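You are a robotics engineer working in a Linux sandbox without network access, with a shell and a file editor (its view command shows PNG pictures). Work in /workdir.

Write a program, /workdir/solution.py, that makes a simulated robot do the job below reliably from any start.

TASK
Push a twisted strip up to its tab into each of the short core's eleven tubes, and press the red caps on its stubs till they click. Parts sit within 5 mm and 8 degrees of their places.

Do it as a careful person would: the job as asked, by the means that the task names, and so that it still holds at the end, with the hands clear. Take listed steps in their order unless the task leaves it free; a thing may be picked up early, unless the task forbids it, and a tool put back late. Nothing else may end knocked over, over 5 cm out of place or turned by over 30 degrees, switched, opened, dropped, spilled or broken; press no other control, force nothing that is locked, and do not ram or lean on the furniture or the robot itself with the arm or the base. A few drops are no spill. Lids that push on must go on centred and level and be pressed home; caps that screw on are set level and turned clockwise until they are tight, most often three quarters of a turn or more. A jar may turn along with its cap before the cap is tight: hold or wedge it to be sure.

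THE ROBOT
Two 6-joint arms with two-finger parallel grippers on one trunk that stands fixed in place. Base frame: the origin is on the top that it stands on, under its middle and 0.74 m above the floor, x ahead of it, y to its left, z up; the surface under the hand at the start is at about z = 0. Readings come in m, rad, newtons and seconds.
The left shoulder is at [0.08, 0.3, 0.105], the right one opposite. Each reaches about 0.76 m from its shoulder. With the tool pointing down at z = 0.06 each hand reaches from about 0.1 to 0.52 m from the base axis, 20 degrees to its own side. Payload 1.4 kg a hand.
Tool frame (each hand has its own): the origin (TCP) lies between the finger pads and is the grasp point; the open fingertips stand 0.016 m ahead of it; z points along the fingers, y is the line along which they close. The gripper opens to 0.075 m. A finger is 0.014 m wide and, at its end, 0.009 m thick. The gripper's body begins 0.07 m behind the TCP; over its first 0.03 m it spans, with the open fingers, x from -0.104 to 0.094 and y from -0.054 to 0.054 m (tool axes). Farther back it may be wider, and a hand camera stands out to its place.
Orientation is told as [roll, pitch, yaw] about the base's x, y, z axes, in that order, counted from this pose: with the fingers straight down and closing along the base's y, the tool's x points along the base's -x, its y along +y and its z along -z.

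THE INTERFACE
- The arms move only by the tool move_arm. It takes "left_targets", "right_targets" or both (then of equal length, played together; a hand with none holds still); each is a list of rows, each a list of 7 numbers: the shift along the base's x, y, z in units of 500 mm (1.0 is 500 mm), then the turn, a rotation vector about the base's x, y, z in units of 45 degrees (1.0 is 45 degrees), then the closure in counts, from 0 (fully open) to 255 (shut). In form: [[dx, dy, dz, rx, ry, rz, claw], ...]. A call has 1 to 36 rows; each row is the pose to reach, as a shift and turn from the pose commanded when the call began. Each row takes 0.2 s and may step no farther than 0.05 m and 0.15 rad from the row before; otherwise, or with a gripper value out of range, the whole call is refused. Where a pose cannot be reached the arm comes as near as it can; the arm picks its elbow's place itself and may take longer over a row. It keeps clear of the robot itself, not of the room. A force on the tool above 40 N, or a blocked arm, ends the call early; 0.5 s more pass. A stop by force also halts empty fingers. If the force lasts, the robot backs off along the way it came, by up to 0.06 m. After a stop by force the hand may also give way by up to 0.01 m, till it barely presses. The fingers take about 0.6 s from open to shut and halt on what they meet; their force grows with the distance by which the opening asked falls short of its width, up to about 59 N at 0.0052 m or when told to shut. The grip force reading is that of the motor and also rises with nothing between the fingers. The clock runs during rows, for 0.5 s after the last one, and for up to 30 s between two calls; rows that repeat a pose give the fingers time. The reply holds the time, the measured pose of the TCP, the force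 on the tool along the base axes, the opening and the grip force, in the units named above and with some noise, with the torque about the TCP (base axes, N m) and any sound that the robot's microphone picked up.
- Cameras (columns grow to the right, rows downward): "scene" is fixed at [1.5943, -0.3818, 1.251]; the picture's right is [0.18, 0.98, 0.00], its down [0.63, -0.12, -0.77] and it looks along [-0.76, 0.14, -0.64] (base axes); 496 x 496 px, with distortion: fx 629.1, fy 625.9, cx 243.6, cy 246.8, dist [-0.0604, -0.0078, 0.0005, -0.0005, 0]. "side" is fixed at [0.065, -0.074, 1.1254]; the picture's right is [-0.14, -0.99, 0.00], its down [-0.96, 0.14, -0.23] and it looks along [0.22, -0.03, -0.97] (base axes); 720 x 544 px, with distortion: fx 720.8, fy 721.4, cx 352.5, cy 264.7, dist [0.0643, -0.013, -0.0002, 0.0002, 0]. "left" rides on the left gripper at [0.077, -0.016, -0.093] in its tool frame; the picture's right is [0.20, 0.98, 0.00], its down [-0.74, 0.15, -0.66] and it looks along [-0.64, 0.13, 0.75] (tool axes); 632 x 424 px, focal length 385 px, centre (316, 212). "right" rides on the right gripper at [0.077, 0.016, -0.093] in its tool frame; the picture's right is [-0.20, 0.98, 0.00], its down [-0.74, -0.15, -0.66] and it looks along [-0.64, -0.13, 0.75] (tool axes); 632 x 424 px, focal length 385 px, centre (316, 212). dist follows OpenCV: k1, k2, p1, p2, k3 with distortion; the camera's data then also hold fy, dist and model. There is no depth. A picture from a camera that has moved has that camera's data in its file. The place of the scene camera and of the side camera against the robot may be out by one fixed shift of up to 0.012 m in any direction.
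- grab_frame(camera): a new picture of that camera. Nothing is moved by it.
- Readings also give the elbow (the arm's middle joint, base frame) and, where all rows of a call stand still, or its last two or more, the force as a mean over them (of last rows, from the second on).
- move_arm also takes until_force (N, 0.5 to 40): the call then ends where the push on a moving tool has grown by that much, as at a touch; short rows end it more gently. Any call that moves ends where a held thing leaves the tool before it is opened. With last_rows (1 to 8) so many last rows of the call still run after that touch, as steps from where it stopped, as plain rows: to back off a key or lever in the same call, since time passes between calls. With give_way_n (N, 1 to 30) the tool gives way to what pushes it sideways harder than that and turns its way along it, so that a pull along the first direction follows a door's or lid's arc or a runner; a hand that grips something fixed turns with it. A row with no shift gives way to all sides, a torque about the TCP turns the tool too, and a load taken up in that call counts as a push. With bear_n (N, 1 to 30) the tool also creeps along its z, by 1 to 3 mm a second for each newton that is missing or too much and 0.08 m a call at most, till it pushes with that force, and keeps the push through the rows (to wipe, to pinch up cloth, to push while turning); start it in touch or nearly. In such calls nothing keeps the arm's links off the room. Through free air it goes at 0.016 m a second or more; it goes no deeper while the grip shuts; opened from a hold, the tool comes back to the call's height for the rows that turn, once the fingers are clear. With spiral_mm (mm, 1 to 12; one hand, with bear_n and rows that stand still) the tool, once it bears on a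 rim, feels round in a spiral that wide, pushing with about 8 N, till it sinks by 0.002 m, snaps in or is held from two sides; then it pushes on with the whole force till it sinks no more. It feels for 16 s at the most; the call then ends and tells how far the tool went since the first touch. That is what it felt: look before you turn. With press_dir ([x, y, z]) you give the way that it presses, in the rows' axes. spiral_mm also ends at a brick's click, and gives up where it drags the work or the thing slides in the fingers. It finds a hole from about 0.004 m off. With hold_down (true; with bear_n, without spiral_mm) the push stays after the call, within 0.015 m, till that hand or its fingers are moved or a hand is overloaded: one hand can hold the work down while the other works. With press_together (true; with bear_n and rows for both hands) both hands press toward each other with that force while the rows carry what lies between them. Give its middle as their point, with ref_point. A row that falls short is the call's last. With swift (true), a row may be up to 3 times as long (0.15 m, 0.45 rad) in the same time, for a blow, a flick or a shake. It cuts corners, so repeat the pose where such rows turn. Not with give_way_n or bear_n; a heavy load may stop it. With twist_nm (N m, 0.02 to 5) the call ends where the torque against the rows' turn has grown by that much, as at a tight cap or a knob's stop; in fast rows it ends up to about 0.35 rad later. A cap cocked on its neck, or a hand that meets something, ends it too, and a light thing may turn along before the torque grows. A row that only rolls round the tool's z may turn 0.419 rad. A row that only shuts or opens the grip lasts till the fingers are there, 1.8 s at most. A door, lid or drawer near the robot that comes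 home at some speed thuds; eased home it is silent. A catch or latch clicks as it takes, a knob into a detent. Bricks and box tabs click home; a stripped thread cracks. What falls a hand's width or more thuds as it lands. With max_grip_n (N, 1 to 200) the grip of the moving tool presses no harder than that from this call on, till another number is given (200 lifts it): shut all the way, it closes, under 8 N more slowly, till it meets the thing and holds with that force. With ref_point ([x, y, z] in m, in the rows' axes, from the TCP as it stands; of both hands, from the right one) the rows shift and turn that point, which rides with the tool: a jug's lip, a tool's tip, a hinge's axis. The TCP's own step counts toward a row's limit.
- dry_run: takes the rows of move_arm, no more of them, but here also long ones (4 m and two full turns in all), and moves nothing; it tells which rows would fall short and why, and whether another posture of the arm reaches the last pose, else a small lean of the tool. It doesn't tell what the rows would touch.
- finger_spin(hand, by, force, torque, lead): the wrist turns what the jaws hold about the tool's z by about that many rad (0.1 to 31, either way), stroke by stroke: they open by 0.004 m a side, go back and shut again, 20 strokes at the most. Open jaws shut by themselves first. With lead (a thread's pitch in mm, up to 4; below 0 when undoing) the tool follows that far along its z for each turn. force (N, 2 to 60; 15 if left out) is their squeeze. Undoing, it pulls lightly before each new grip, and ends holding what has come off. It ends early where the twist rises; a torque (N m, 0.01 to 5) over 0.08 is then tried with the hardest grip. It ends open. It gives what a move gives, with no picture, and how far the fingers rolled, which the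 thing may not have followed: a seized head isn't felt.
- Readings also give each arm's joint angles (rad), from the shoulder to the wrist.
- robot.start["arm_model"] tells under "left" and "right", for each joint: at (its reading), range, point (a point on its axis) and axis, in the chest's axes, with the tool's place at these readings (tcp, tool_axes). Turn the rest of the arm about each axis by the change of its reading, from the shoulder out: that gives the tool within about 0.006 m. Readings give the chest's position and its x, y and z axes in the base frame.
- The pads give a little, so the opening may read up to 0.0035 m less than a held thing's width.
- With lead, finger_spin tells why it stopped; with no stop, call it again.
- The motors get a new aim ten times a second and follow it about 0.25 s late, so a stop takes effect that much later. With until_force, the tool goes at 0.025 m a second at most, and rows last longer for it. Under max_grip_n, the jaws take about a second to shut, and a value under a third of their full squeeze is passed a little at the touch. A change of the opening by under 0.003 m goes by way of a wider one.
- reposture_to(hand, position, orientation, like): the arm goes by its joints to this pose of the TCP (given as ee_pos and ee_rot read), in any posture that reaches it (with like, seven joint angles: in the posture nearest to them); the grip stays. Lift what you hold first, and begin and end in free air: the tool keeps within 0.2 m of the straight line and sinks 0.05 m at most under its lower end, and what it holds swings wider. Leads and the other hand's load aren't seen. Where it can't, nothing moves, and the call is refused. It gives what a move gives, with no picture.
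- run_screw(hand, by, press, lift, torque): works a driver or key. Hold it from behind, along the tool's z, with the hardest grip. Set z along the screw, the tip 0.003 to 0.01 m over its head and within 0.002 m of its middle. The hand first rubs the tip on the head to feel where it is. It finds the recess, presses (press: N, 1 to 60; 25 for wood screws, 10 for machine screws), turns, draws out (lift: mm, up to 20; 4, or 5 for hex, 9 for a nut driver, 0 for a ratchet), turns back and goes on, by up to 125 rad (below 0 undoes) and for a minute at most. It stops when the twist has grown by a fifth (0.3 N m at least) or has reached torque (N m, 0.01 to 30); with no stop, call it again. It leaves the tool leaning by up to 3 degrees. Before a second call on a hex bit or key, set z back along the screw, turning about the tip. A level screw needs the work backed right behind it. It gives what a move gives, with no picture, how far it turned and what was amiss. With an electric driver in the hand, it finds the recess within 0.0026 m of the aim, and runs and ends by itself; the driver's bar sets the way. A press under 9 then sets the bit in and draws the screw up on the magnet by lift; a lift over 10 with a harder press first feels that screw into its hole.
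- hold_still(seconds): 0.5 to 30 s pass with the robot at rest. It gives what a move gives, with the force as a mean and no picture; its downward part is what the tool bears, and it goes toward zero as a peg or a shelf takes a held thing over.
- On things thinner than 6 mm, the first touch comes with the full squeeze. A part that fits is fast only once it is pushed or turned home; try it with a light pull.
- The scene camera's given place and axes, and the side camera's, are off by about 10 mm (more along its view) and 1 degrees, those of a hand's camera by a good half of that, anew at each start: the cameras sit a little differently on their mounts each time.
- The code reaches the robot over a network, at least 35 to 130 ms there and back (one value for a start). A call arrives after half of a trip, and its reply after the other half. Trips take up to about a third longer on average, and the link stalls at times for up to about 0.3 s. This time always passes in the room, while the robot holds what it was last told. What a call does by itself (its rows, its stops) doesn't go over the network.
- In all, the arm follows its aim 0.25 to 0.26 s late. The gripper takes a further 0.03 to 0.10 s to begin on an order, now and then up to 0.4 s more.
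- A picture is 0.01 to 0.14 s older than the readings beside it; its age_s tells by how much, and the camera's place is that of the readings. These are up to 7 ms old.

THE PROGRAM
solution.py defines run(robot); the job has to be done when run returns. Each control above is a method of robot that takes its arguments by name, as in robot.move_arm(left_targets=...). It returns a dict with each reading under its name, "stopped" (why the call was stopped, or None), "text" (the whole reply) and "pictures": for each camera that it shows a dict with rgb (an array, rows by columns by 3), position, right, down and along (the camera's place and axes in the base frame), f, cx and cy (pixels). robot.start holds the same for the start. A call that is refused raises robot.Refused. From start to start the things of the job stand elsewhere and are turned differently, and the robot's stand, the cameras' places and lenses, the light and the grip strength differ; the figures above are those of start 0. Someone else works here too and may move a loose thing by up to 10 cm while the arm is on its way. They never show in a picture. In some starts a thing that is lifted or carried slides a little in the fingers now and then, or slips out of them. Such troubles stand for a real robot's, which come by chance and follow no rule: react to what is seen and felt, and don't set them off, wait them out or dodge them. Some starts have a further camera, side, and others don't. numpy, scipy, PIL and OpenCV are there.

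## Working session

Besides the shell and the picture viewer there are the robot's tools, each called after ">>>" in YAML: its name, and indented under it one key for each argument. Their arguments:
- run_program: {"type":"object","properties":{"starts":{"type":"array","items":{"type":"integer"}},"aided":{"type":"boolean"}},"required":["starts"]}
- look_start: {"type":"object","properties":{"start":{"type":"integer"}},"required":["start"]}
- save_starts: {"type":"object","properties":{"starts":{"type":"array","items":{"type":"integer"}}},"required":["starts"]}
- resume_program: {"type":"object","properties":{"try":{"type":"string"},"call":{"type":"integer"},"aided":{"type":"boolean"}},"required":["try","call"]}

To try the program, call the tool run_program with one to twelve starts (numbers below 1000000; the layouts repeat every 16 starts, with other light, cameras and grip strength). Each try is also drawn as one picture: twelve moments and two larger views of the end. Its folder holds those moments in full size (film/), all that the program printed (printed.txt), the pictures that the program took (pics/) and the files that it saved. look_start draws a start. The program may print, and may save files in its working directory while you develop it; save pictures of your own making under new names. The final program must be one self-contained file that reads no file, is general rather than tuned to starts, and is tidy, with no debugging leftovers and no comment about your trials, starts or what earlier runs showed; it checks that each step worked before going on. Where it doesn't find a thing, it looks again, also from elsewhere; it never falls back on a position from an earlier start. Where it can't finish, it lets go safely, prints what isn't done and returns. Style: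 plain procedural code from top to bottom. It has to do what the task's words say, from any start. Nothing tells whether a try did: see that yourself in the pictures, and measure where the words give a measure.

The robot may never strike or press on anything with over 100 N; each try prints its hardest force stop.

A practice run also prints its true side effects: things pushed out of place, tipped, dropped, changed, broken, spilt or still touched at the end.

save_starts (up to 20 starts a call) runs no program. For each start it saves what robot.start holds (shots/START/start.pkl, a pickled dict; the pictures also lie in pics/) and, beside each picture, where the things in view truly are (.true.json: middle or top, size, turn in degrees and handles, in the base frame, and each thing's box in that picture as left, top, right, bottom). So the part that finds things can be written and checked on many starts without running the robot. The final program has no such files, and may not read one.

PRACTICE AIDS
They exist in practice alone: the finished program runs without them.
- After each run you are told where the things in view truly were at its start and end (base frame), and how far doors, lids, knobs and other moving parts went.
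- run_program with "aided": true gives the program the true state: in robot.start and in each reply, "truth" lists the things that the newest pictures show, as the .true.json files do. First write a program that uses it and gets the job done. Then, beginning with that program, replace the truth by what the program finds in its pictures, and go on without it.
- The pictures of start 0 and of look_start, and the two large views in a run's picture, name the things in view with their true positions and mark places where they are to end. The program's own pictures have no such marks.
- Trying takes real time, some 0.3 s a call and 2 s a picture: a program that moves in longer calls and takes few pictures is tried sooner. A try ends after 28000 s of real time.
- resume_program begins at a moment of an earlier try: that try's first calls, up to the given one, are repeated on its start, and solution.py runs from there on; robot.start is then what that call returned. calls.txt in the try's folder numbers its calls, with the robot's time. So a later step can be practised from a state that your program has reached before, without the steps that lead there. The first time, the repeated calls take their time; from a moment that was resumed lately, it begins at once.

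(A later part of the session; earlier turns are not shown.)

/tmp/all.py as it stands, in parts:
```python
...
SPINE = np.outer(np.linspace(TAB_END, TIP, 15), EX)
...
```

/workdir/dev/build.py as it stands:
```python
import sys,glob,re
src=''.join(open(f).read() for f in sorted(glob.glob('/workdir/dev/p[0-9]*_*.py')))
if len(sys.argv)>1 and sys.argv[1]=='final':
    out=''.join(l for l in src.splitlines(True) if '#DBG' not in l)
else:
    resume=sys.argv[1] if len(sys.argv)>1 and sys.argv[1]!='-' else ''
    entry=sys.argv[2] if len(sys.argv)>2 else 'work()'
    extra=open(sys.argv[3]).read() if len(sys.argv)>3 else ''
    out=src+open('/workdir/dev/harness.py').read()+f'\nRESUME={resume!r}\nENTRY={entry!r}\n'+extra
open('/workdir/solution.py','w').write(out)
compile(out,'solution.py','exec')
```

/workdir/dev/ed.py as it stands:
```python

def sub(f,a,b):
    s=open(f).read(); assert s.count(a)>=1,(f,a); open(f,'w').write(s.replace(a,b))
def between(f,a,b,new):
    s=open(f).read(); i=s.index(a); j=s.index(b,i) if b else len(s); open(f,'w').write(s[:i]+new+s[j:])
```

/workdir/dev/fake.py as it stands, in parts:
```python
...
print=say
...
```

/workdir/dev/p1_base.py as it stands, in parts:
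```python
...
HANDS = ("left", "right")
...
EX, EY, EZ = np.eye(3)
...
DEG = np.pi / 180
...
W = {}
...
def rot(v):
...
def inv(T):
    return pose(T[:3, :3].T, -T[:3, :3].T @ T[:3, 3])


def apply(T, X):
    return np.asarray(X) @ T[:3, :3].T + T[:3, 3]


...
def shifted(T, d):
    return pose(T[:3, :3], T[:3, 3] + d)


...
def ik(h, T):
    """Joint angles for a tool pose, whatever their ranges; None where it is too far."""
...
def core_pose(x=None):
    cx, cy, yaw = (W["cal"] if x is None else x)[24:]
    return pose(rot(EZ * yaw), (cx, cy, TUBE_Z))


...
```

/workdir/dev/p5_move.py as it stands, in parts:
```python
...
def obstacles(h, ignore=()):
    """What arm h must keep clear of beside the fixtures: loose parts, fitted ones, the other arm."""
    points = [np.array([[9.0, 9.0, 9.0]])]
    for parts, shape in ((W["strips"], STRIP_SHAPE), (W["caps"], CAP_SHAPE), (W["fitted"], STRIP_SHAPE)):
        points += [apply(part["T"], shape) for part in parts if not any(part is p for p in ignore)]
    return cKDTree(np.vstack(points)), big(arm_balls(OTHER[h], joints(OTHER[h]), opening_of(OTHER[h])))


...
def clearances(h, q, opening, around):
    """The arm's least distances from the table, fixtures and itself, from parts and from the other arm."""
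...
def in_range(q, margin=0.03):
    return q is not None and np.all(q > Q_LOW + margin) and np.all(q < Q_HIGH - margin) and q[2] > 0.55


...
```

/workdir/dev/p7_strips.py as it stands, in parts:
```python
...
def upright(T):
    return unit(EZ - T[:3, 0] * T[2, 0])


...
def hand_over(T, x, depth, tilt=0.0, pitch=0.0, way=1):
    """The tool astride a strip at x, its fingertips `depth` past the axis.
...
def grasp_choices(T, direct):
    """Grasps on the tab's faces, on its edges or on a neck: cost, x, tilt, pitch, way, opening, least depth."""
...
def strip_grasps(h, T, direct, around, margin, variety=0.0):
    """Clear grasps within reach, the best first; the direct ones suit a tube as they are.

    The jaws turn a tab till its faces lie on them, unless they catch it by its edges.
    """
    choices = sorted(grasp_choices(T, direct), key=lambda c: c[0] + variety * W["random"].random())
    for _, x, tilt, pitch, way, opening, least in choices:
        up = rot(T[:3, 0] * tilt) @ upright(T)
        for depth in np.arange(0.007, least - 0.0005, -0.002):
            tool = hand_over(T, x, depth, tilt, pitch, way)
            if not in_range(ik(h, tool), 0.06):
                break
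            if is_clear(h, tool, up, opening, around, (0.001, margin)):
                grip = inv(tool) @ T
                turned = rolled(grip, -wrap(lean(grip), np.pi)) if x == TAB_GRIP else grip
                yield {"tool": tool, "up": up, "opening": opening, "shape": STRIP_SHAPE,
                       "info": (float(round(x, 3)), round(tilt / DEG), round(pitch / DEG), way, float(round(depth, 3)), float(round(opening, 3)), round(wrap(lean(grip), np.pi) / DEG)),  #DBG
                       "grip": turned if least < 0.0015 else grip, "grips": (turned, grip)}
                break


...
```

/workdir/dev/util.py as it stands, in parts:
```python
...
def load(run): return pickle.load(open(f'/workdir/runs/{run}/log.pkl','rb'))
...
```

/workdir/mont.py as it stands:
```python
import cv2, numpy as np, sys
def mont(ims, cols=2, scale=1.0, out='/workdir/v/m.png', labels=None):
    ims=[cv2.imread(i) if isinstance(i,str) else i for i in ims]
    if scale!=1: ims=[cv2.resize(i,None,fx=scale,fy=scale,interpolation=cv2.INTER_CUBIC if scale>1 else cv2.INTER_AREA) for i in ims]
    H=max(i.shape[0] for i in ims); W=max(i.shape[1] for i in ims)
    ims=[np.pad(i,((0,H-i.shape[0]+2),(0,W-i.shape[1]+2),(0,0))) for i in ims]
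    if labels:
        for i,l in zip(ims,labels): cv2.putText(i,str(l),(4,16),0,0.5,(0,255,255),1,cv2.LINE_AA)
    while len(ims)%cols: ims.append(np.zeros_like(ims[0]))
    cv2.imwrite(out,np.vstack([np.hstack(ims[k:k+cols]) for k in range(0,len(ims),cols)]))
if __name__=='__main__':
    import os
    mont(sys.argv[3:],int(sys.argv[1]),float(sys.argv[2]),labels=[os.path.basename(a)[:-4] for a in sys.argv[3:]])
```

```bash
cd /workdir/dev; cat > t61.py <<'E'
from fake import *
import collections
for s in map(int,sys.argv[1:]):
    W.update(pickle.load(open(f'/tmp/f/none{s}.pkl','rb'))); W['fitted']=[]; st=W['strips'][0]; T=st['T']
    print(s, apply(inv(core_pose())@T,SPINE[[0,-1]]))
    for h in HANDS:
        around=obstacles(h,[st]); res=[]
        for c,x,tilt,pitch,way,opening,least in grasp_choices(T,False):
            tool=hand_over(T,x,least,tilt,pitch,way); q=ik(h,tool)
            if in_range(q,0.06):
                up = rot(T[:3, 0] * tilt) @ upright(T)
                qs = [ik(h, shifted(tool, d)) for d in (0 * up, 0.015 * up, 0.04 * up, 0.04 * up + 0.04 * EZ)]
                if all(in_range(q,0.06) for q in qs):
                    cl=np.min([clearances(h,q,o,around)[:2] for q,o in zip(qs+qs[:1],[opening]*4+[opening/3])],0)
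                    res.append((round(cl[0]*1000,1),round(cl[1]*1000,1),round(float(x),3),round(tilt/DEG),round(pitch/DEG),way,round(float(opening),3),round(float(least),3)))
        res.sort(key=lambda r:-min(r[0],r[1]+2))
        print(h,len(res),[tuple(map(float,r)) for r in res[:5]])
E
python t61.py 1 5 13 14; cd /workdir; python mont.py 2 1.0 shots/1/pics/*scene.png shots/5/pics/*scene.png shots/13/pics/*scene.png shots/14/pics/*scene.png
```

```text
1 [[-0.022  0.037 -0.036]
 [-0.008 -0.105 -0.036]]
left 213 [(-0.7, 45.8, -0.021, 24.0, 15.0, 1.0, 0.02, 0.003), (-1.0, 29.3, -0.023, 32.0, 5.0, 1.0, 0.02, 0.003), (-1.1, 42.8, -0.021, 24.0, 5.0, 1.0, 0.02, 0.003), (-1.5, 39.5, 0.019, 24.0, 15.0, 1.0, 0.02, 0.003), (-1.7, 48.4, -0.021, 24.0, 25.0, 1.0, 0.02, 0.003)]
right 282 [(0.4, 42.0, -0.021, 24.0, 5.0, -1.0, 0.02, 0.003), (-1.0, 28.8, -0.023, 32.0, 5.0, -1.0, 0.02, 0.003), (-1.0, 29.0, 0.017, 32.0, 5.0, -1.0, 0.02, 0.003), (-1.6, 39.5, -0.021, 24.0, 15.0, -1.0, 0.02, 0.003), (-2.0, 26.1, -0.023, 32.0, 15.0, -1.0, 0.02, 0.003)]
5 [[-0.012  0.031 -0.036]
 [-0.024 -0.111 -0.036]]
left 296 [(0.4, 47.6, 0.019, 24.0, 5.0, 1.0, 0.02, 0.003), (-0.4, 49.9, -0.021, 24.0, 5.0, 1.0, 0.02, 0.003), (-0.7, 46.0, 0.019, 24.0, 15.0, 1.0, 0.02, 0.003), (-1.0, 47.6, 0.019, 24.0, 5.0, 1.0, 0.027, 0.003), (-1.0, 35.5, -0.023, 32.0, 5.0, 1.0, 0.02, 0.003)]
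right 306 [(0.4, 48.7, 0.019, 24.0, 5.0, -1.0, 0.02, 0.003), (-0.7, 46.3, -0.021, 24.0, 15.0, -1.0, 0.02, 0.003), (-0.7, 50.0, 0.019, 24.0, 15.0, -1.0, 0.02, 0.003), (-1.0, 48.7, 0.019, 24.0, 5.0, -1.0, 0.027, 0.003), (-1.0, 37.2, -0.023, 32.0, 5.0, -1.0, 0.02, 0.003)]
13 [[ 0.004 -0.155 -0.027]
 [-0.006 -0.297 -0.027]]
left 0 []
right 366 [(0.0, 194.5, 0.028, 32.0, 5.0, -1.0, 0.02, 0.003), (-0.4, 182.0, 0.028, 32.0, 5.0, 1.0, 0.02, 0.003), (-0.7, 197.6, 0.03, 24.0, 5.0, -1.0, 0.02, 0.003), (-1.0, 186.7, 0.03, 24.0, 5.0, 1.0, 0.02, 0.003), (-1.1, 157.4, 0.028, 32.0, 15.0, 1.0, 0.02, 0.003)]
14 [[-0.111  0.378 -0.036]
 [-0.113  0.236 -0.036]]
left 476 [(0.4, 162.0, 0.046, 24.0, 5.0, 1.0, 0.02, 0.003), (0.3, 156.8, 0.048, 16.0, 5.0, 1.0, 0.02, 0.003), (0.3, 150.5, 0.048, 16.0, 5.0, -1.0, 0.02, 0.003), (0.3, 220.0, -0.034, 24.0, 5.0, -1.0, 0.02, 0.003), (0.2, 181.4, 0.008, 16.0, 5.0, -1.0, 0.02, 0.003)]
right 42 [(-2.8, 95.9, 0.046, 24.0, 35.0, -1.0, 0.02, 0.003), (-4.0, 91.9, 0.048, 16.0, 35.0, -1.0, 0.027, 0.003), (-4.0, 91.9, 0.048, 16.0, 35.0, -1.0, 0.02, 0.003), (-4.1, 95.9, 0.046, 24.0, 35.0, -1.0, 0.027, 0.003), (-5.2, 90.2, 0.048, 16.0, 35.0, -1.0, 0.02, 0.007)]
```

View /workdir/v/m.png

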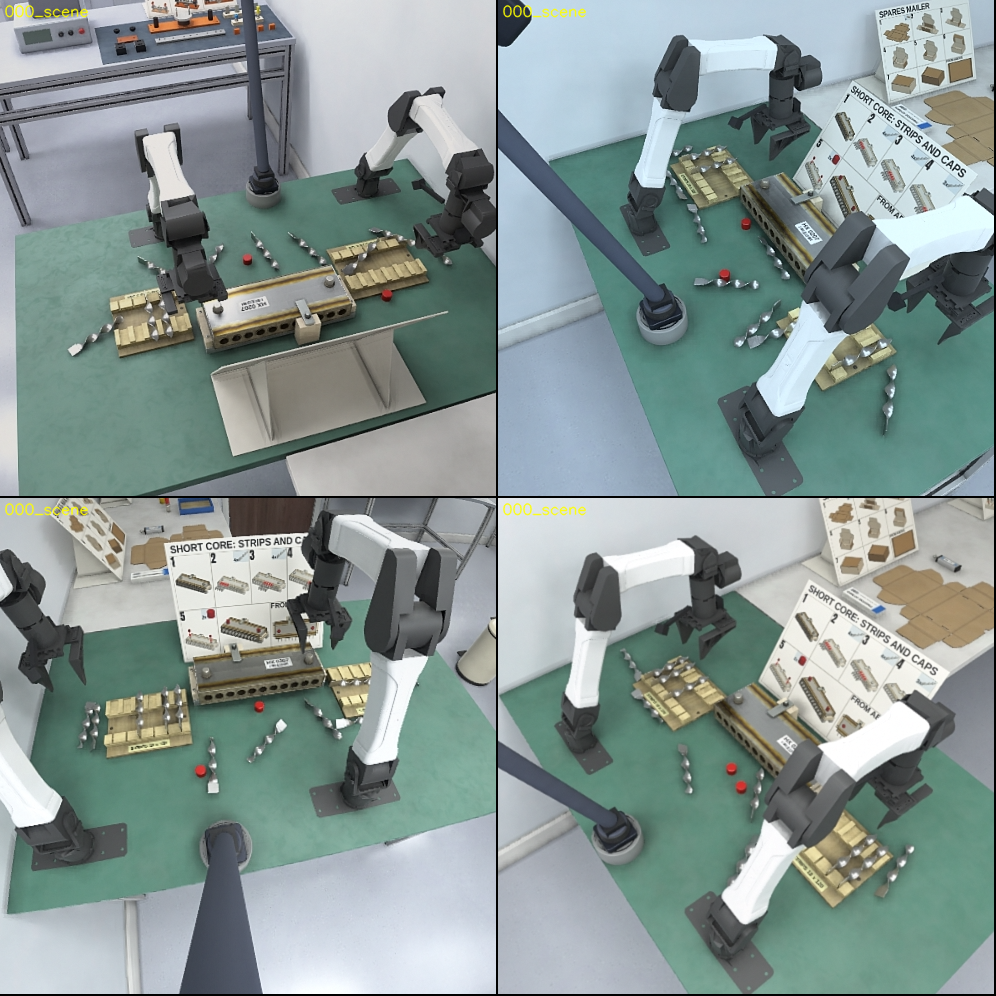

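```bash
cd /workdir/dev; python - <<'E'
from ed import *
sub('p7_strips.py',"around, (0.001, margin)):","around, (min(0.001, margin / 2), margin)):")
E
python build.py; (python fake.py 0 1 2 3 4 5 6 7 > /tmp/a.txt &  python fake.py 8 9 10 11 12 13 14 15 > /tmp/b.txt; wait); cat /tmp/a.txt /tmp/b.txt | cut -c1-260
```

```text
0 [ 0.36  -0.106] Le R R R R R R ls- R ln R ln R rs- R 11 lr lr lr lr lr lr r r r r r []
1 [ 0.36  -0.073] L Le ln Le R R R R R ls- R ls- R re- Re 15 lr lr lr lr lr lr lr r r r r []
2 [ 0.36  -0.056] L L Le L Re R R R Re le- Re rs- R 4 lr lr lr lr lr lr lr r r r r []
3 [ 0.36  -0.056] ln- L L Le L L R R rn Re R ln Re rs- R 12 lr lr lr lr lr lr lr r r r r []
4 [ 0.36  -0.006] L L L L rn- L L R R R ls- R rn- R 9 l lr lr lr lr lr lr lr lr r r []
5 [0.31  0.094] L L rn- L Le L Re R R ln ln Re ln L ln Re 29 l l l l lr lr lr lr lr lr lr []
6 [ 0.36  -0.156] R L rn- L L R R rs- R R Re ln- Re ls- R 13 lr lr lr lr r r r r r r r []
7 [ 0.36  -0.156] ln- Le L rs- R R R R R R R R rn R 8 lr lr lr lr r r r r r r r []
8 [ 0.31  -0.106] L L L R R R R ln- R ln R ln- R rs- R 15 lr lr lr lr lr lr lr r r r r []
9 [0.36  0.144] L L L L L L L R R R rn R 3 l l l l l l l lr lr lr lr []
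10 [ 0.31  -0.106] L R L L rs- R L R ls- R le- Re ln- R rs- R 9 lr lr lr lr lr lr lr r r r r []
11 [ 0.36  -0.057] L L L L R R R R ln Re rs- R rn- ls R 6 lr lr lr lr lr lr lr r r r r []
12 [0.36  0.077] ls- L ln- L ln Le ln L R R rs- L R R ln- Re rs- L 14 l l l l lr lr lr lr lr lr lr []
13 [ 0.36  -0.189] L L L R R R rs- R le- Re ln Re rn- R rs- R 14 lr lr lr r r r r r r r r []
14 [ 0.36  -0.006] L L L L R R R L R ln R ln Re 14 l lr lr lr lr lr lr lr lr r r []
15 [0.36  0.044] L L Le L Le L R rn- Re ln- R rs- L rn R 6 l l l lr lr lr lr lr lr lr lr []
```

```bash
cd /workdir/dev; cat p9_caps.py p6_find.py harness.py
```

```text
# ---------------------------------------------------------------- caps on stubs

def cap_grasps(h, T, around, margin):
    """Clear grasps on a standing cap, the best first."""
    natural = np.arctan2(T[1, 3] - 0.3 * SIDE[h], T[0, 3] - 0.06) / 2
    choices = itertools.product(np.arange(0, 51, 10) * DEG, np.arange(-180, 180, 15) * DEG, (0.046, 0.036))
    for pitch, yaw, opening in sorted(choices, key=lambda c: 3 * abs(c[0] - 0.15) + abs(wrap(c[1] - natural)) / 2 - 40 * c[2]):
        S = pose(rot(EZ * yaw), T[:3, 3])
        tool = hand_over(S, 0, 0.002, pitch=pitch)
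        if is_clear(h, tool, EZ, opening, around, (max(margin, 0.001), margin)):
            yield {"tool": tool, "up": EZ, "opening": opening, "shape": CAP_SHAPE,
                   "info": (round(pitch / DEG), round(yaw / DEG), opening),  #DBG
                   "grip": inv(tool) @ S, "grips": (inv(tool) @ S,) * 2}


def over_stub(stub, height, yaw=0.0):
    """A cap's pose with its rim this high over a stub's top."""
    return core_pose() @ pose(rot(EZ * yaw), (*STUBS[stub], STUB_TOP + CAP_HEIGHT / 2 + height - TUBE_Z))


def stub_yaw(h, stub, grip):
    """How to turn the hand to bring a cap onto a stub; None if it can't."""
    around = obstacles(h)
    for yaw in sorted(np.arange(-60, 61, 10) * DEG, key=abs):
        qs = [ik(h, over_stub(stub, height, yaw) @ inv(grip)) for height in (0.04, 0.01, -0.02)]
        if all(in_range(q, 0.1) for q in qs) and np.all(clearances(h, qs[1], 0.04, around)[:2] > (0.002, 0.012)):
            return yaw
    return None


def cap_place(h, grasp, takers, around):
    """Where to stand a cap so that one of the takers can get it: the tool's pose and the cap's."""
    for S in free_spots(CAP_SHAPE * 1.6, around):
        tool = resting(h, S @ inv(grasp["grip"]), grasp, around)
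        if tool is not None and any(in_range(ik(taker, hand_over(pose(p=S[:3, 3]), 0, 0, pitch=10 * DEG)), 0.2)
                                    for taker in takers):
            return tool, tool @ grasp["grip"]
    return None


def cap_plan(h, cap, stub, direct, margin):
    """A grasp that brings the cap to the stub, or else one with a place to stand it; or None."""
    around = obstacles(h, [cap])
    options = itertools.islice(cap_grasps(h, cap["T"], around, margin), 12)
    usual = inv(hand_over(np.eye(4), 0, 0.002, pitch=10 * DEG))
    takers = [arm for arm in HANDS if stub is None or stub_yaw(arm, stub, usual) is not None]
    if direct:
        return None if stub is None else next((g for g in options if stub_yaw(h, stub, g["grip"]) is not None), None)
    for grasp in itertools.islice(options, 3):
        place = cap_place(h, grasp, takers, around)
        if place:
            return dict(grasp, place=place)
    return None


def choose_cap(caps, stub):
    """The cap, arm and grasp to go on with. With no stub given, the cap is only to be stood elsewhere."""
    jobs = []
    for cap, h, direct, margin in itertools.product(caps, HANDS, (True, False), (0.003, -0.002)):
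        y = cap["T"][1, 3]
        cost = (not direct) + 1.2 * cap["fails"] + 1.5 * (margin < 0) + 0.5 * (not cap["whole"]) - y * SIDE[h]
        if cap["fails"] < 8:
            jobs.append((cost + (0 if stub is None else abs(y - over_stub(stub, 0)[1, 3])), cap, h, direct, margin))
    for _, cap, h, direct, margin in sorted(jobs, key=lambda job: job[0]):
        grasp = cap_plan(h, cap, stub, direct, margin)
        if grasp:
            return cap, h, grasp
    return None


def measure_held_cap(h, stub):
    """Measure the held cap against its stub with both hands' cameras. False if that fails."""
    held, tool = W["held"][h], tool_pose(h)
    beside, own = look(OTHER[h]), look(h)
    views = [beside, own] if sight_core(beside) else [own]
    own["T"], seen = tool @ mount(h), tool @ held["grip"]
    score = sight_stub(own, stub)
    T, agree = fit_cap([own], own["T"] @ inv(mount(h)) @ held["grip"], 0.003, 0.003)
    T, both = fit_cap(views, T, 0.003, 0.003)
    dbg("cap grip", len(views), score, W["dbg"], agree, both, gap(seen, T) * SC, true_caps(), show=(own, [(T, measure_cap)]))  #DBG
    dbg("cap side", np.linalg.norm((beside["T"] - T)[:3, 3]), show=(beside, [(T, measure_cap)]))  #DBG
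    if max(agree, both) < 0.5:
        return False
    held["grip"] = inv(tool) @ T
    return True


def cap_height(h):
    """How far the held cap's rim is over the stubs' tops."""
    return (tool_pose(h) @ W["held"][h]["grip"])[2, 3] - over_stub(0, 0)[2, 3]


def clicked():
    return "snap" in W["reply"]["text"]


def start_cap(h, stub, yaw):
    """Bring the held cap down over the stub. True once it has sunk onto it."""
    def at(height):
        return over_stub(stub, height, yaw) @ inv(W["held"][h]["grip"])

    if not travel(h, ik(h, at(0.04))):
        return False
    for attempt in range(5):
        if attempt % 2 == 0:
            subject = np.vstack([apply(over_stub(stub, z), CAP_SHAPE[:12:2]) for z in (0.015, -0.015)])
            watch(h, subject, over_stub(stub, 0)[:3, 3], [at(z) for z in (0.05, 0.015, -0.02)])
        move(h, at(0.015), 0.012)
        settle(h, at(0.015))
        if not holds(h):
            return False
        if not measure_held_cap(h, stub):
            continue
        for height in (0.009, 0.006, 0.004, 0.0025):
            move(h, at(height))
        dbg("over", (tool_pose(h) - at(0))[:3, 3] * 1000)  #DBG
        move(h, at(-0.009), 0.003, contact=True)
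        dbg("sunk", (tool_pose(h) - at(0))[:3, 3] * 1000, W["reply"][h + "_wrist_force"])  #DBG
        if cap_height(h) > -0.005 and attempt:
            play(h, [commanded(h)] * 2, bear_n=12, spiral_mm=6, press_dir=[0, 0, -1])
        if cap_height(h) < -0.005:
            return True
        move(h, shifted(tool_pose(h), 0.008 * EZ), 0.004)
    move(h, at(0.04), 0.012)
    return False


def press_down(h, home):
    """Press straight down on a cap, harder by degrees, till it clicks; then ease off. True if it clicked."""
    heard = clicked()
    for beyond in (0.008, 0.013, 0.018):
        if heard or move(h, shifted(home, -beyond * EZ), 0.003, contact=True):
            break
        heard = clicked()
        dbg("press", heard, (tool_pose(h) - home)[:3, 3] * 1000, W["reply"][h + "_wrist_force"])  #DBG
    heard = heard or clicked()
    move(h, tool_pose(h), contact=True)
    return heard


def check_cap(h, stub):
    """Look at a stub. Returns how far its cap is above home, or None if it has none."""
    home = over_stub(stub, COLLAR_TOP - STUB_TOP)
    X = np.vstack([apply(home, CAP_SHAPE[::2]), apply(core_pose(), core_marks())])
    for _ in range(3):
        if go_to_see(h, X, eyes_round(home[:3, 3], (0.17, 0.26), (150, 210), (30, 45))):
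            view = look(h)
            if sight_core(view):
                T, agree = fit_cap([view], home, 0.0005, 0.006)
                dbg("cap seen", agree, gap(home, T) * SC, true_caps(), show=(view, [(T, measure_cap)]))  #DBG
                if agree > 0.5:
                    return gap(home, T)[2]
    return None


def press_cap(h, stub):
    """Press the held cap onto a stub. True if it has left the hand that way."""
    yaw = stub_yaw(h, stub, W["held"][h]["grip"])
    if yaw is None or not start_cap(h, stub, yaw):
        return False
    home = over_stub(stub, COLLAR_TOP - STUB_TOP, yaw)
    heard = press_down(h, home @ inv(W["held"][h]["grip"]))
    let_go(h, 0.016)
    on_top = hand_over(home, 0, -CAP_HEIGHT / 2)
    for presses in range(3):
        proud = check_cap(h, stub)
        W["capped"][stub] = proud is not None or heard
        W["clicked"][stub] = (proud is None and heard) or (proud is not None and proud < 0.002 and (heard or presses > 0))
        if W["clicked"][stub] or proud is None or not travel(h, ik(h, shifted(on_top, 0.03 * EZ)), 0):
            break
        settle(h, shifted(on_top, 0.02 * EZ))
        heard = press_down(h, on_top)
        move(h, shifted(on_top, 0.04 * EZ), 0.015)
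    return True


def cap_step(caps, stub):
    """Put one of these caps on the stub, or stand it somewhere better. False if none can be had."""
    job = choose_cap(caps, stub)
    if job is None:
        return False
    cap, h, grasp = job
    dbg("chose", "cap", stub, h, cap["T"][:3, 3], "place" in grasp)  #DBG
    grasp = take(h, cap, W["caps"], CAP_SHAPE, grasp, lambda h, c, *how: cap_plan(h, c, stub, *how))
    if grasp and not (lay_down(h, grasp["place"], W["caps"]) if "place" in grasp else press_cap(h, stub)):
        give_up_hold(h, W["caps"], cap_place)
    return True


# ---------------------------------------------------------------- finding things

def core_marks():
    x0, x1, y0, y1, z = LABEL
    return np.vstack([MOUTHS, [(x, y, z) for x in (x0, x1) for y in (y0, y1)]])


def eyes_on_core(h, middle, distances):
    return eyes_round(middle, distances, (105 * SIDE[h], 190 * SIDE[h]), (30, 65))


def grazing(eyes, point):
    """A penalty for eyes that would see the core's face nearly edge-on."""
    return 2 * np.maximum(0.42 + unit(eyes - point)[:, 0], 0)


def find_core(h, places):
    """Look at one likely place after another, following up each row of mouths, till the core is seen."""
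    places = list(places)
    for _ in range(12):
        middle = places.pop(0)
        places.append(middle)
        eyes = eyes_on_core(h, middle, (0.27, 0.38))
        if go_to_see(h, middle + 1.25 * MOUTHS, eyes, penalties=grazing(eyes, middle)):
            view = look(h)
            if sight_core(view):
                return True
            row = row_of_mouths(view)[1]
            dbg("row", len(row))  #DBG
            if len(row) >= 4:
                places.insert(0, row.mean(0))
    return False


def calibrate(h):
    """Sight the core from the postures about which the calibration knows least."""
    def doubt(q):
        return np.linalg.slogdet(core_spread({"hand": h, "q": q - offsets(h), "T": fk(h, q) @ mount(h)}))[1]

    sightings = 0
    for _ in range(9):
        eyes = eyes_on_core(h, core_pose()[:3, 3], (0.16, 0.33))
        penalties = grazing(eyes, core_pose()[:3, 3]) / 2
        options = list(itertools.islice(viewpoints(h, apply(core_pose(), core_marks()), None, eyes, penalties), 25))
        if options and travel(h, max(options, key=doubt), FULL_OPENING):
            view = look(h)
            sightings += sight_core(view)
        if sightings == 5:
            break
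    return sightings >= 3


def mat_points():
    """A grid over the mat, where parts may lie."""
    grid = apply(core_pose(), [(x, y, 0.01 - TUBE_Z) for x in np.arange(-0.29, 0.18, 0.03)
                               for y in np.arange(-0.57, 0.58, 0.03)])
    return np.array([p for p in grid if on_mat(p) and p[0] > 0.08 and fixed_distance(p[None] + 0.03 * EZ)[0] > 0.005])


def look_round(h):
    view = look(h)
    map_strips(view)
    map_caps(view)
    return view


def scan(h, X, weights=None, distances=(0.27, 0.36)):
    """Look down on some points and bring the map up to date."""
    eyes = eyes_round(np.average(X, 0, weights), distances, (0, 360), (55, 90))
    return look_round(h) if go_to_see(h, X, eyes, weights) else None


def survey(X):
    """Scan points patch by patch, from left to right."""
    unseen = np.ones(len(X))
    for _ in range(14):
        if np.sum(unseen > 0.3) <= 0.02 * len(X):
            break
        edge = np.percentile(X[unseen > 0.3, 1], 96)
        patch = (unseen > 0.3) & (X[:, 1] > edge - 0.2)
        h = "left" if X[patch, 1].mean() > 0 else "right"
        view = scan(h, X[patch], unseen[patch])
        unseen[patch] *= 0.7
        if view is not None:
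            framed = sample(cv2.erode(view["free"], np.ones((25, 25))), project(view, X)) > 0.99
            unseen[framed & ~behind_fixtures(view, X)] = 0


def search_near(p, radius=0.17):
    X = mat_points()
    survey(X[np.linalg.norm((X - p)[:, :2], axis=1) < radius])


# ================================================================ dev harness
import pickle, time, os, traceback
np.set_printoptions(precision=3, suppress=True, linewidth=200)
SC = np.r_[[1000] * 3, [57.3] * 3]
LOGFILE = open("dbg.txt", "w")
say = print


def print(*a, flush=True):
    say(*a, file=LOGFILE, flush=True)


D = {"n": 0, "shots": 0, "t0": time.time(), "truth": None}


def fmt(a):
    if isinstance(a, np.ndarray):
        return str(a.round(3 if abs(a).max() < 1 else 1).tolist()).replace(" ", "")
    if isinstance(a, (float, np.floating)):
        return f"{a:.4g}"
    return str(a)[:160]


def dbg(*a, show=None):
    tag = ""
    D[str(a[0])] = D.get(str(a[0]), 0) + 1
    if show is not None and show[0] is not None:
        view, Ts = show
        im = cv2.resize(np.clip(view["rgb"][:, :, ::-1], 0, 255).astype(np.uint8), None, fx=2, fy=2, interpolation=cv2.INTER_CUBIC)
        for T in Ts:
            T, measure = T if isinstance(T, tuple) else (T, measure_strip)
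            X, n, miss, w = measure(view, T, 1.5)
            for u, m, k in zip((project(view, X, T) + 0.5) * 2 - 0.5, miss, w):
                cv2.circle(im, tuple(np.round(u * 8).astype(int).tolist()), 9, (0, 0, 255) if k < 0.3 or abs(m) > 1 else (0, 255, 255), -1, cv2.LINE_AA, 3)
        tag = f"d{D['n']:04d}_{a[0]}.jpg"
        cv2.imwrite(tag, im, [cv2.IMWRITE_JPEG_QUALITY, 88])
    print(D["n"], *[fmt(x) for x in a], tag, flush=True)


def state():
    return {k: v for k, v in W.items() if k != "robot"}


LIMIT = {"give up": 4, "chose": 32}


def checkpoint(final=False):
    if not final and any(D.get(k, 0) > v for k, v in LIMIT.items()):
        raise SystemExit
    pickle.dump(state(), open(f"state{D['n']:04d}.pkl", "wb"))
    print(D["n"], "checkpoint; sim", W["reply"]["time_s"], "real", round(time.time() - D["t0"]), "cpu", round(time.process_time()), flush=True)


def dbg_map():
    for s in W["strips"]:
        dbg("  strip", s["T"][:3, 3], heading(s["T"]) / DEG, roll_of(s["T"]) / DEG, round(s["support"]), s["whole"])
    for s in W["caps"]:
        dbg("  cap", s["T"][:3, 3], s["whole"])


def dbg_parts():
    return [s["T"] for s in W["strips"]] + [(c["T"], measure_cap) for c in W["caps"]]


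def true_tab(tube):
    y = in_tube(tube, 0)[1, 3]
    t = [x for x in D["truth"] or [] if x["name"][0] == "t" and abs(x["centre"][2] - 0.044) < 0.005 and abs(x["centre"][1] - y) < 0.013]
    return [(x["centre"][0], x["centre"][2], x["tilt"]) for x in t]


def true_caps():
    return [(x["centre"], x["tilt"]) for x in D["truth"] or [] if x["name"][0] == "r"]


class Spy:
    def __init__(self, robot):
        self.r, self.start, self.Refused = robot, robot.start, robot.Refused

    def __getattr__(self, name):
        def f(**k):
            D["n"] += 1
            out = getattr(self.r, name)(**k)
            if name == "grab_frame":
                p = dict(out["pictures"][k["camera"]])
                D["truth"] = out.get("truth")
                p["rgb"] = cv2.imencode(".png", p["rgb"])[1]
                keep = {a: b for a, b in state().items() if a not in ("random",)}
                keep["reply"] = {a: b for a, b in keep["reply"].items() if a != "pictures"}
                pickle.dump(dict(c=k["camera"], p=p, W=keep, truth=out.get("truth")), open(f"pic{D['n']:04d}.pkl", "wb"))
            else:
                extra = [l for l in out["text"].split("\n") if not l.startswith(("left", "right", "chest", "time_s", "truth", "stops so far")) or "reach" in l]
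                if extra:
                    print(D["n"], "  >>", " | ".join(extra)[:260], flush=True)
            return out
        return f


main = run


def run(robot):
    try:
        if RESUME:
            saved = pickle.load(open(RESUME.split("@")[0], "rb"))
            W.update(saved.get("W", saved), robot=Spy(robot), reply=robot.start)
            W.setdefault("random", np.random.default_rng(1))
            W.setdefault("clicked", [False, False])
            D["n"] = int(RESUME.split("@")[1] if "@" in RESUME else RESUME[-8:-4])
            exec(ENTRY)
        else:
            main(Spy(robot))
    except SystemExit:
        print("exit")
    except Exception:
        print(traceback.format_exc()[-900:])
        say("CRASH")
    checkpoint(True)
```

```bash
cd /workdir/dev; python build.py
```

```text
(no output)
```

>>> run_program:
  starts: [16,19,28,29]
  aided: true

```text
start 16: the program ran to its end; ended at 1436 s after 872 calls; force stops 0; side effects: none; picture: runs/019_start16/film.png
truly, at the start (base frame, m): tabbed strip middle [0.434, 0.103, 0.024], turned 20.0 degrees; tabbed strip middle [0.198, 0.213, 0.009], turned 90.0 degrees; tabbed strip middle [0.321, 0.34, 0.009], turned 169.0 degrees; tabbed strip middle [0.306, -0.035, 0.009], turned -60.0 degrees; tabbed strip middle [0.158, 0.006, 0.009], turned 35.0 degrees; tabbed strip middle [0.264, 0.254, 0.017], turned 81.0 degrees; tabbed strip middle [0.381, -0.324, 0.03], turned 10.0 degrees; tabbed strip middle [0.349, -0.541, 0.01], turned -138.0 degrees; tabbed strip middle [0.359, -0.39, 0.03], turned 0.0 degrees; tabbed strip middle [0.359, -0.423, 0.03], turned 0.0 degrees; tabbed strip middle [0.212, -0.332, 0.01], turned 53.0 degrees; red dust cap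 middle [0.166, -0.22, 0.01], turned 118.0 degrees; red dust cap middle [0.166, -0.064, 0.01], turned 99.0 degrees; leaflet middle [0.633, -0.108, 0.133], turned -90.0 degrees
truly, at the end (base frame, m): tabbed strip middle [0.406, -0.188, 0.043], turned -1.0 degrees; tabbed strip middle [0.407, -0.05, 0.043], turned 0.0 degrees; tabbed strip middle [0.406, -0.217, 0.043], turned 0.0 degrees; tabbed strip middle [0.408, 0.007, 0.043], turned 0.0 degrees; tabbed strip middle [0.407, -0.161, 0.043], turned 0.0 degrees; tabbed strip middle [0.409, 0.035, 0.043], turned 0.0 degrees; tabbed strip middle [0.406, -0.246, 0.043], turned 0.0 degrees; tabbed strip middle [0.406, -0.133, 0.043], turned 0.0 degrees; tabbed strip middle [0.407, -0.106, 0.043], turned 0.0 degrees; tabbed strip middle [0.407, -0.077, 0.043], turned 0.0 degrees; tabbed strip middle [0.407, -0.021, 0.043], turned 1.0 degrees; red dust cap middle [0.415, -0.24, 0.081], turned 89.0 degrees; red dust cap middle [0.415, 0.03, 0.081], turned 88.0 degrees

start 19: the program ran to its end; ended at 1500 s after 959 calls; force stops 0; side effects: none; picture: runs/019_start19/film.png
truly, at the start (base frame, m): tabbed strip middle [0.282, 0.034, 0.009], turned 175.0 degrees; tabbed strip middle [0.257, 0.003, 0.009], turned -18.0 degrees; tabbed strip middle [0.285, 0.257, 0.027], turned -24.0 degrees; tabbed strip middle [0.344, 0.415, 0.009], turned -33.0 degrees; tabbed strip middle [0.191, 0.168, 0.009], turned -149.0 degrees; tabbed strip middle [0.359, 0.162, 0.03], turned 0.0 degrees; tabbed strip middle [0.359, -0.274, 0.03], turned 0.0 degrees; tabbed strip middle [0.207, -0.321, 0.013], turned 146.0 degrees; tabbed strip middle [0.221, -0.136, 0.01], turned -63.0 degrees; tabbed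 strip middle [0.322, -0.163, 0.009], turned 91.0 degrees; tabbed strip middle [0.325, -0.483, 0.01], turned -9.0 degrees; red dust cap middle [0.339, -0.087, 0.01], turned -2.0 degrees; red dust cap middle [0.293, -0.222, 0.01], turned 101.0 degrees; leaflet middle [0.632, -0.05, 0.133], turned -89.0 degrees
truly, at the end (base frame, m): tabbed strip middle [0.408, -0.055, 0.043], turned 1.0 degrees; tabbed strip middle [0.409, 0.029, 0.043], turned 0.0 degrees; tabbed strip middle [0.409, -0.111, 0.043], turned 0.0 degrees; tabbed strip middle [0.409, 0.086, 0.043], turned 0.0 degrees; tabbed strip middle [0.408, -0.083, 0.043], turned 0.0 degrees; tabbed strip middle [0.408, 0.057, 0.043], turned 0.0 degrees; tabbed strip middle [0.408, 0.002, 0.043], turned 0.0 degrees; tabbed strip middle [0.408, -0.138, 0.043], turned 0.0 degrees; tabbed strip middle [0.407, -0.196, 0.043], turned 0.0 degrees; tabbed strip middle [0.407, -0.167, 0.043], turned 0.0 degrees; tabbed strip middle [0.409, -0.026, 0.043], turned 0.0 degrees; red dust cap middle [0.415, -0.19, 0.081], turned 80.0 degrees; red dust cap middle [0.415, 0.08, 0.081], turned 139.0 degrees

start 28: the program ran to its end; ended at 1857 s after 1134 calls; force stops 0; side effects: none; picture: runs/019_start28/film.png
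truly, at the start (base frame, m): tabbed strip middle [0.256, 0.46, 0.01], turned 176.0 degrees; tabbed strip middle [0.212, 0.327, 0.009], turned 141.0 degrees; tabbed strip middle [0.455, 0.41, 0.009], turned 78.0 degrees; tabbed strip middle [0.239, 0.185, 0.019], turned -177.0 degrees; tabbed strip middle [0.279, -0.046, 0.009], turned -125.0 degrees; tabbed strip middle [0.346, 0.36, 0.018], turned 104.0 degrees; tabbed strip middle [0.368, -0.41, 0.009], turned 131.0 degrees; tabbed strip middle [0.359, -0.207, 0.03], turned 0.0 degrees; tabbed strip middle [0.359, -0.24, 0.03], turned 0.0 degrees; tabbed strip middle [0.359, -0.273, 0.03], turned 0.0 degrees; tabbed strip middle [0.207, -0.31, 0.009], turned -76.0 degrees; red dust cap middle [0.277, 0.184, 0.01], turned 73.0 degrees; red dust cap middle [0.278, 0.121, 0.01], turned -177.0 degrees; leaflet middle [0.632, 0.07, 0.133], turned -91.0 degrees
truly, at the end (base frame, m): tabbed strip middle [0.408, 0.158, 0.043], turned -1.0 degrees; tabbed strip middle [0.407, -0.01, 0.043], turned 0.0 degrees; tabbed strip middle [0.409, -0.094, 0.043], turned 0.0 degrees; tabbed strip middle [0.405, -0.067, 0.043], turned -1.0 degrees; tabbed strip middle [0.409, 0.186, 0.043], turned 0.0 degrees; tabbed strip middle [0.407, 0.13, 0.043], turned 0.0 degrees; tabbed strip middle [0.408, -0.039, 0.043], turned 0.0 degrees; tabbed strip middle [0.409, 0.101, 0.042], turned 1.0 degrees; tabbed strip middle [0.409, 0.073, 0.043], turned 0.0 degrees; tabbed strip middle [0.407, 0.045, 0.043], turned 0.0 degrees; tabbed strip middle [0.409, 0.017, 0.043], turned -1.0 degrees; red dust cap middle [0.415, 0.18, 0.081], turned 88.0 degrees; red dust cap middle [0.415, -0.09, 0.081], turned 152.0 degrees

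start 29: the program ran to its end; ended at 1559 s after 949 calls; force stops 0; side effects: none; picture: runs/019_start29/film.png
truly, at the start (base frame, m): tabbed strip middle [0.355, 0.282, 0.009], turned -1.0 degrees; tabbed strip middle [0.368, 0.306, 0.009], turned 173.0 degrees; tabbed strip middle [0.359, 0.161, 0.03], turned 0.0 degrees; tabbed strip middle [0.194, 0.002, 0.009], turned -6.0 degrees; tabbed strip middle [0.359, 0.095, 0.03], turned 0.0 degrees; tabbed strip middle [0.359, 0.062, 0.03], turned 0.0 degrees; tabbed strip middle [0.242, -0.391, 0.009], turned -90.0 degrees; tabbed strip middle [0.228, -0.137, 0.009], turned 130.0 degrees; tabbed strip middle [0.268, -0.292, 0.009], turned -161.0 degrees; tabbed strip middle [0.359, -0.415, 0.018], turned -94.0 degrees; tabbed strip middle [0.393, -0.585, 0.01], turned -164.0 degrees; red dust cap middle [0.179, 0.03, 0.01], turned 28.0 degrees; red dust cap middle [0.332, -0.141, 0.01], turned -130.0 degrees; leaflet middle [0.627, -0.177, 0.133], turned -92.0 degrees
truly, at the end (base frame, m): tabbed strip middle [0.407, -0.155, 0.043], turned 0.0 degrees; tabbed strip middle [0.407, -0.126, 0.042], turned 0.0 degrees; tabbed strip middle [0.409, -0.183, 0.043], turned 0.0 degrees; tabbed strip middle [0.224, -0.314, 0.009], turned 50.0 degrees; tabbed strip middle [0.408, -0.015, 0.043], turned -1.0 degrees; tabbed strip middle [0.409, -0.043, 0.043], turned -1.0 degrees; tabbed strip middle [0.409, -0.099, 0.043], turned 0.0 degrees; tabbed strip middle [0.408, -0.071, 0.043], turned 0.0 degrees; tabbed strip middle [0.408, -0.212, 0.043], turned 0.0 degrees; tabbed strip middle [0.408, -0.239, 0.043], turned 0.0 degrees; tabbed strip middle [0.409, -0.267, 0.043], turned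 -1.0 degrees; red dust cap middle [0.179, 0.03, 0.01], turned 28.0 degrees; red dust cap middle [0.158, -0.187, 0.01], turned -146.0 degrees
```

```bash
cd /workdir/dev; cat lg.sh; for s in 16 19 28 29; do echo == $s; grep -c chose ../runs/019_start$s/dbg.txt; grep -c "give up" ../runs/019_start$s/dbg.txt; grep -c "tab held" ../runs/019_start$s/dbg.txt; tail -n 3 ../runs/019_start$s/dbg.txt | cut -c1-250; cat ../runs/019_start$s/printed.txt | tail -n 5; done
```

```text
#!/bin/bash
# lg.sh run from to [pattern]
cat /workdir/runs/$1*/dbg.txt | awk -v a=$2 -v b=$3 '$1>=a && $1<=b' | grep -E "${4:-.}" | sed -E 's/ d[0-9]+_[a-z ]+\.jpg//; s/stopped in row [0-9]+ \([a-z]+ hand\): the force on the tool changed.*(got|go) ?/TOUCH /; s/stopped in row [0-9]+ \([a-z]+ hand\): //; s/; the commanded pose.*//; s/\(the readings are.*//; s/hand out of reach, approached as far as the arm can/OOR/; s/checkpoint; //' | cut -c1-${W:-140}
== 16
18
1
38
870 cap seen 1 [0.045,0.151,-0.089,0.098,0.006,0.0] [([0.415, -0.24, 0.081], 0), ([0.415, 0.03, 0.081], 0)] d0870_cap seen.jpg
870 checkpoint; sim 1428.5 real 1572 cpu 215
872 checkpoint; sim 1435.5 real 1576 cpu 215
== 19
22
1
39
958   >> head pan, tilt: [-0.07, 1.018]
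959   >> head pan, tilt: [-0.07, 1.018]
959 checkpoint; sim 1500.2 real 1692 cpu 220
== 28
27
2
47
1133 cap seen 1 [0.057,0.177,-0.39,0.072,0.002,-0.0] [([0.415, 0.18, 0.081], 0), ([0.415, -0.09, 0.081], 0)] d1133_cap seen.jpg
1133 checkpoint; sim 1853.6 real 2129 cpu 341
1134 checkpoint; sim 1857.2 real 2131 cpu 341
== 29
28
5
30
935   >> right hand out of reach, approached as far as the arm can: row 1 (row 1: the arm would meet the robot's body; short by 0.009 m and 0.0 rad)
exit
949 checkpoint; sim 1558.8 real 1756 cpu 232
```

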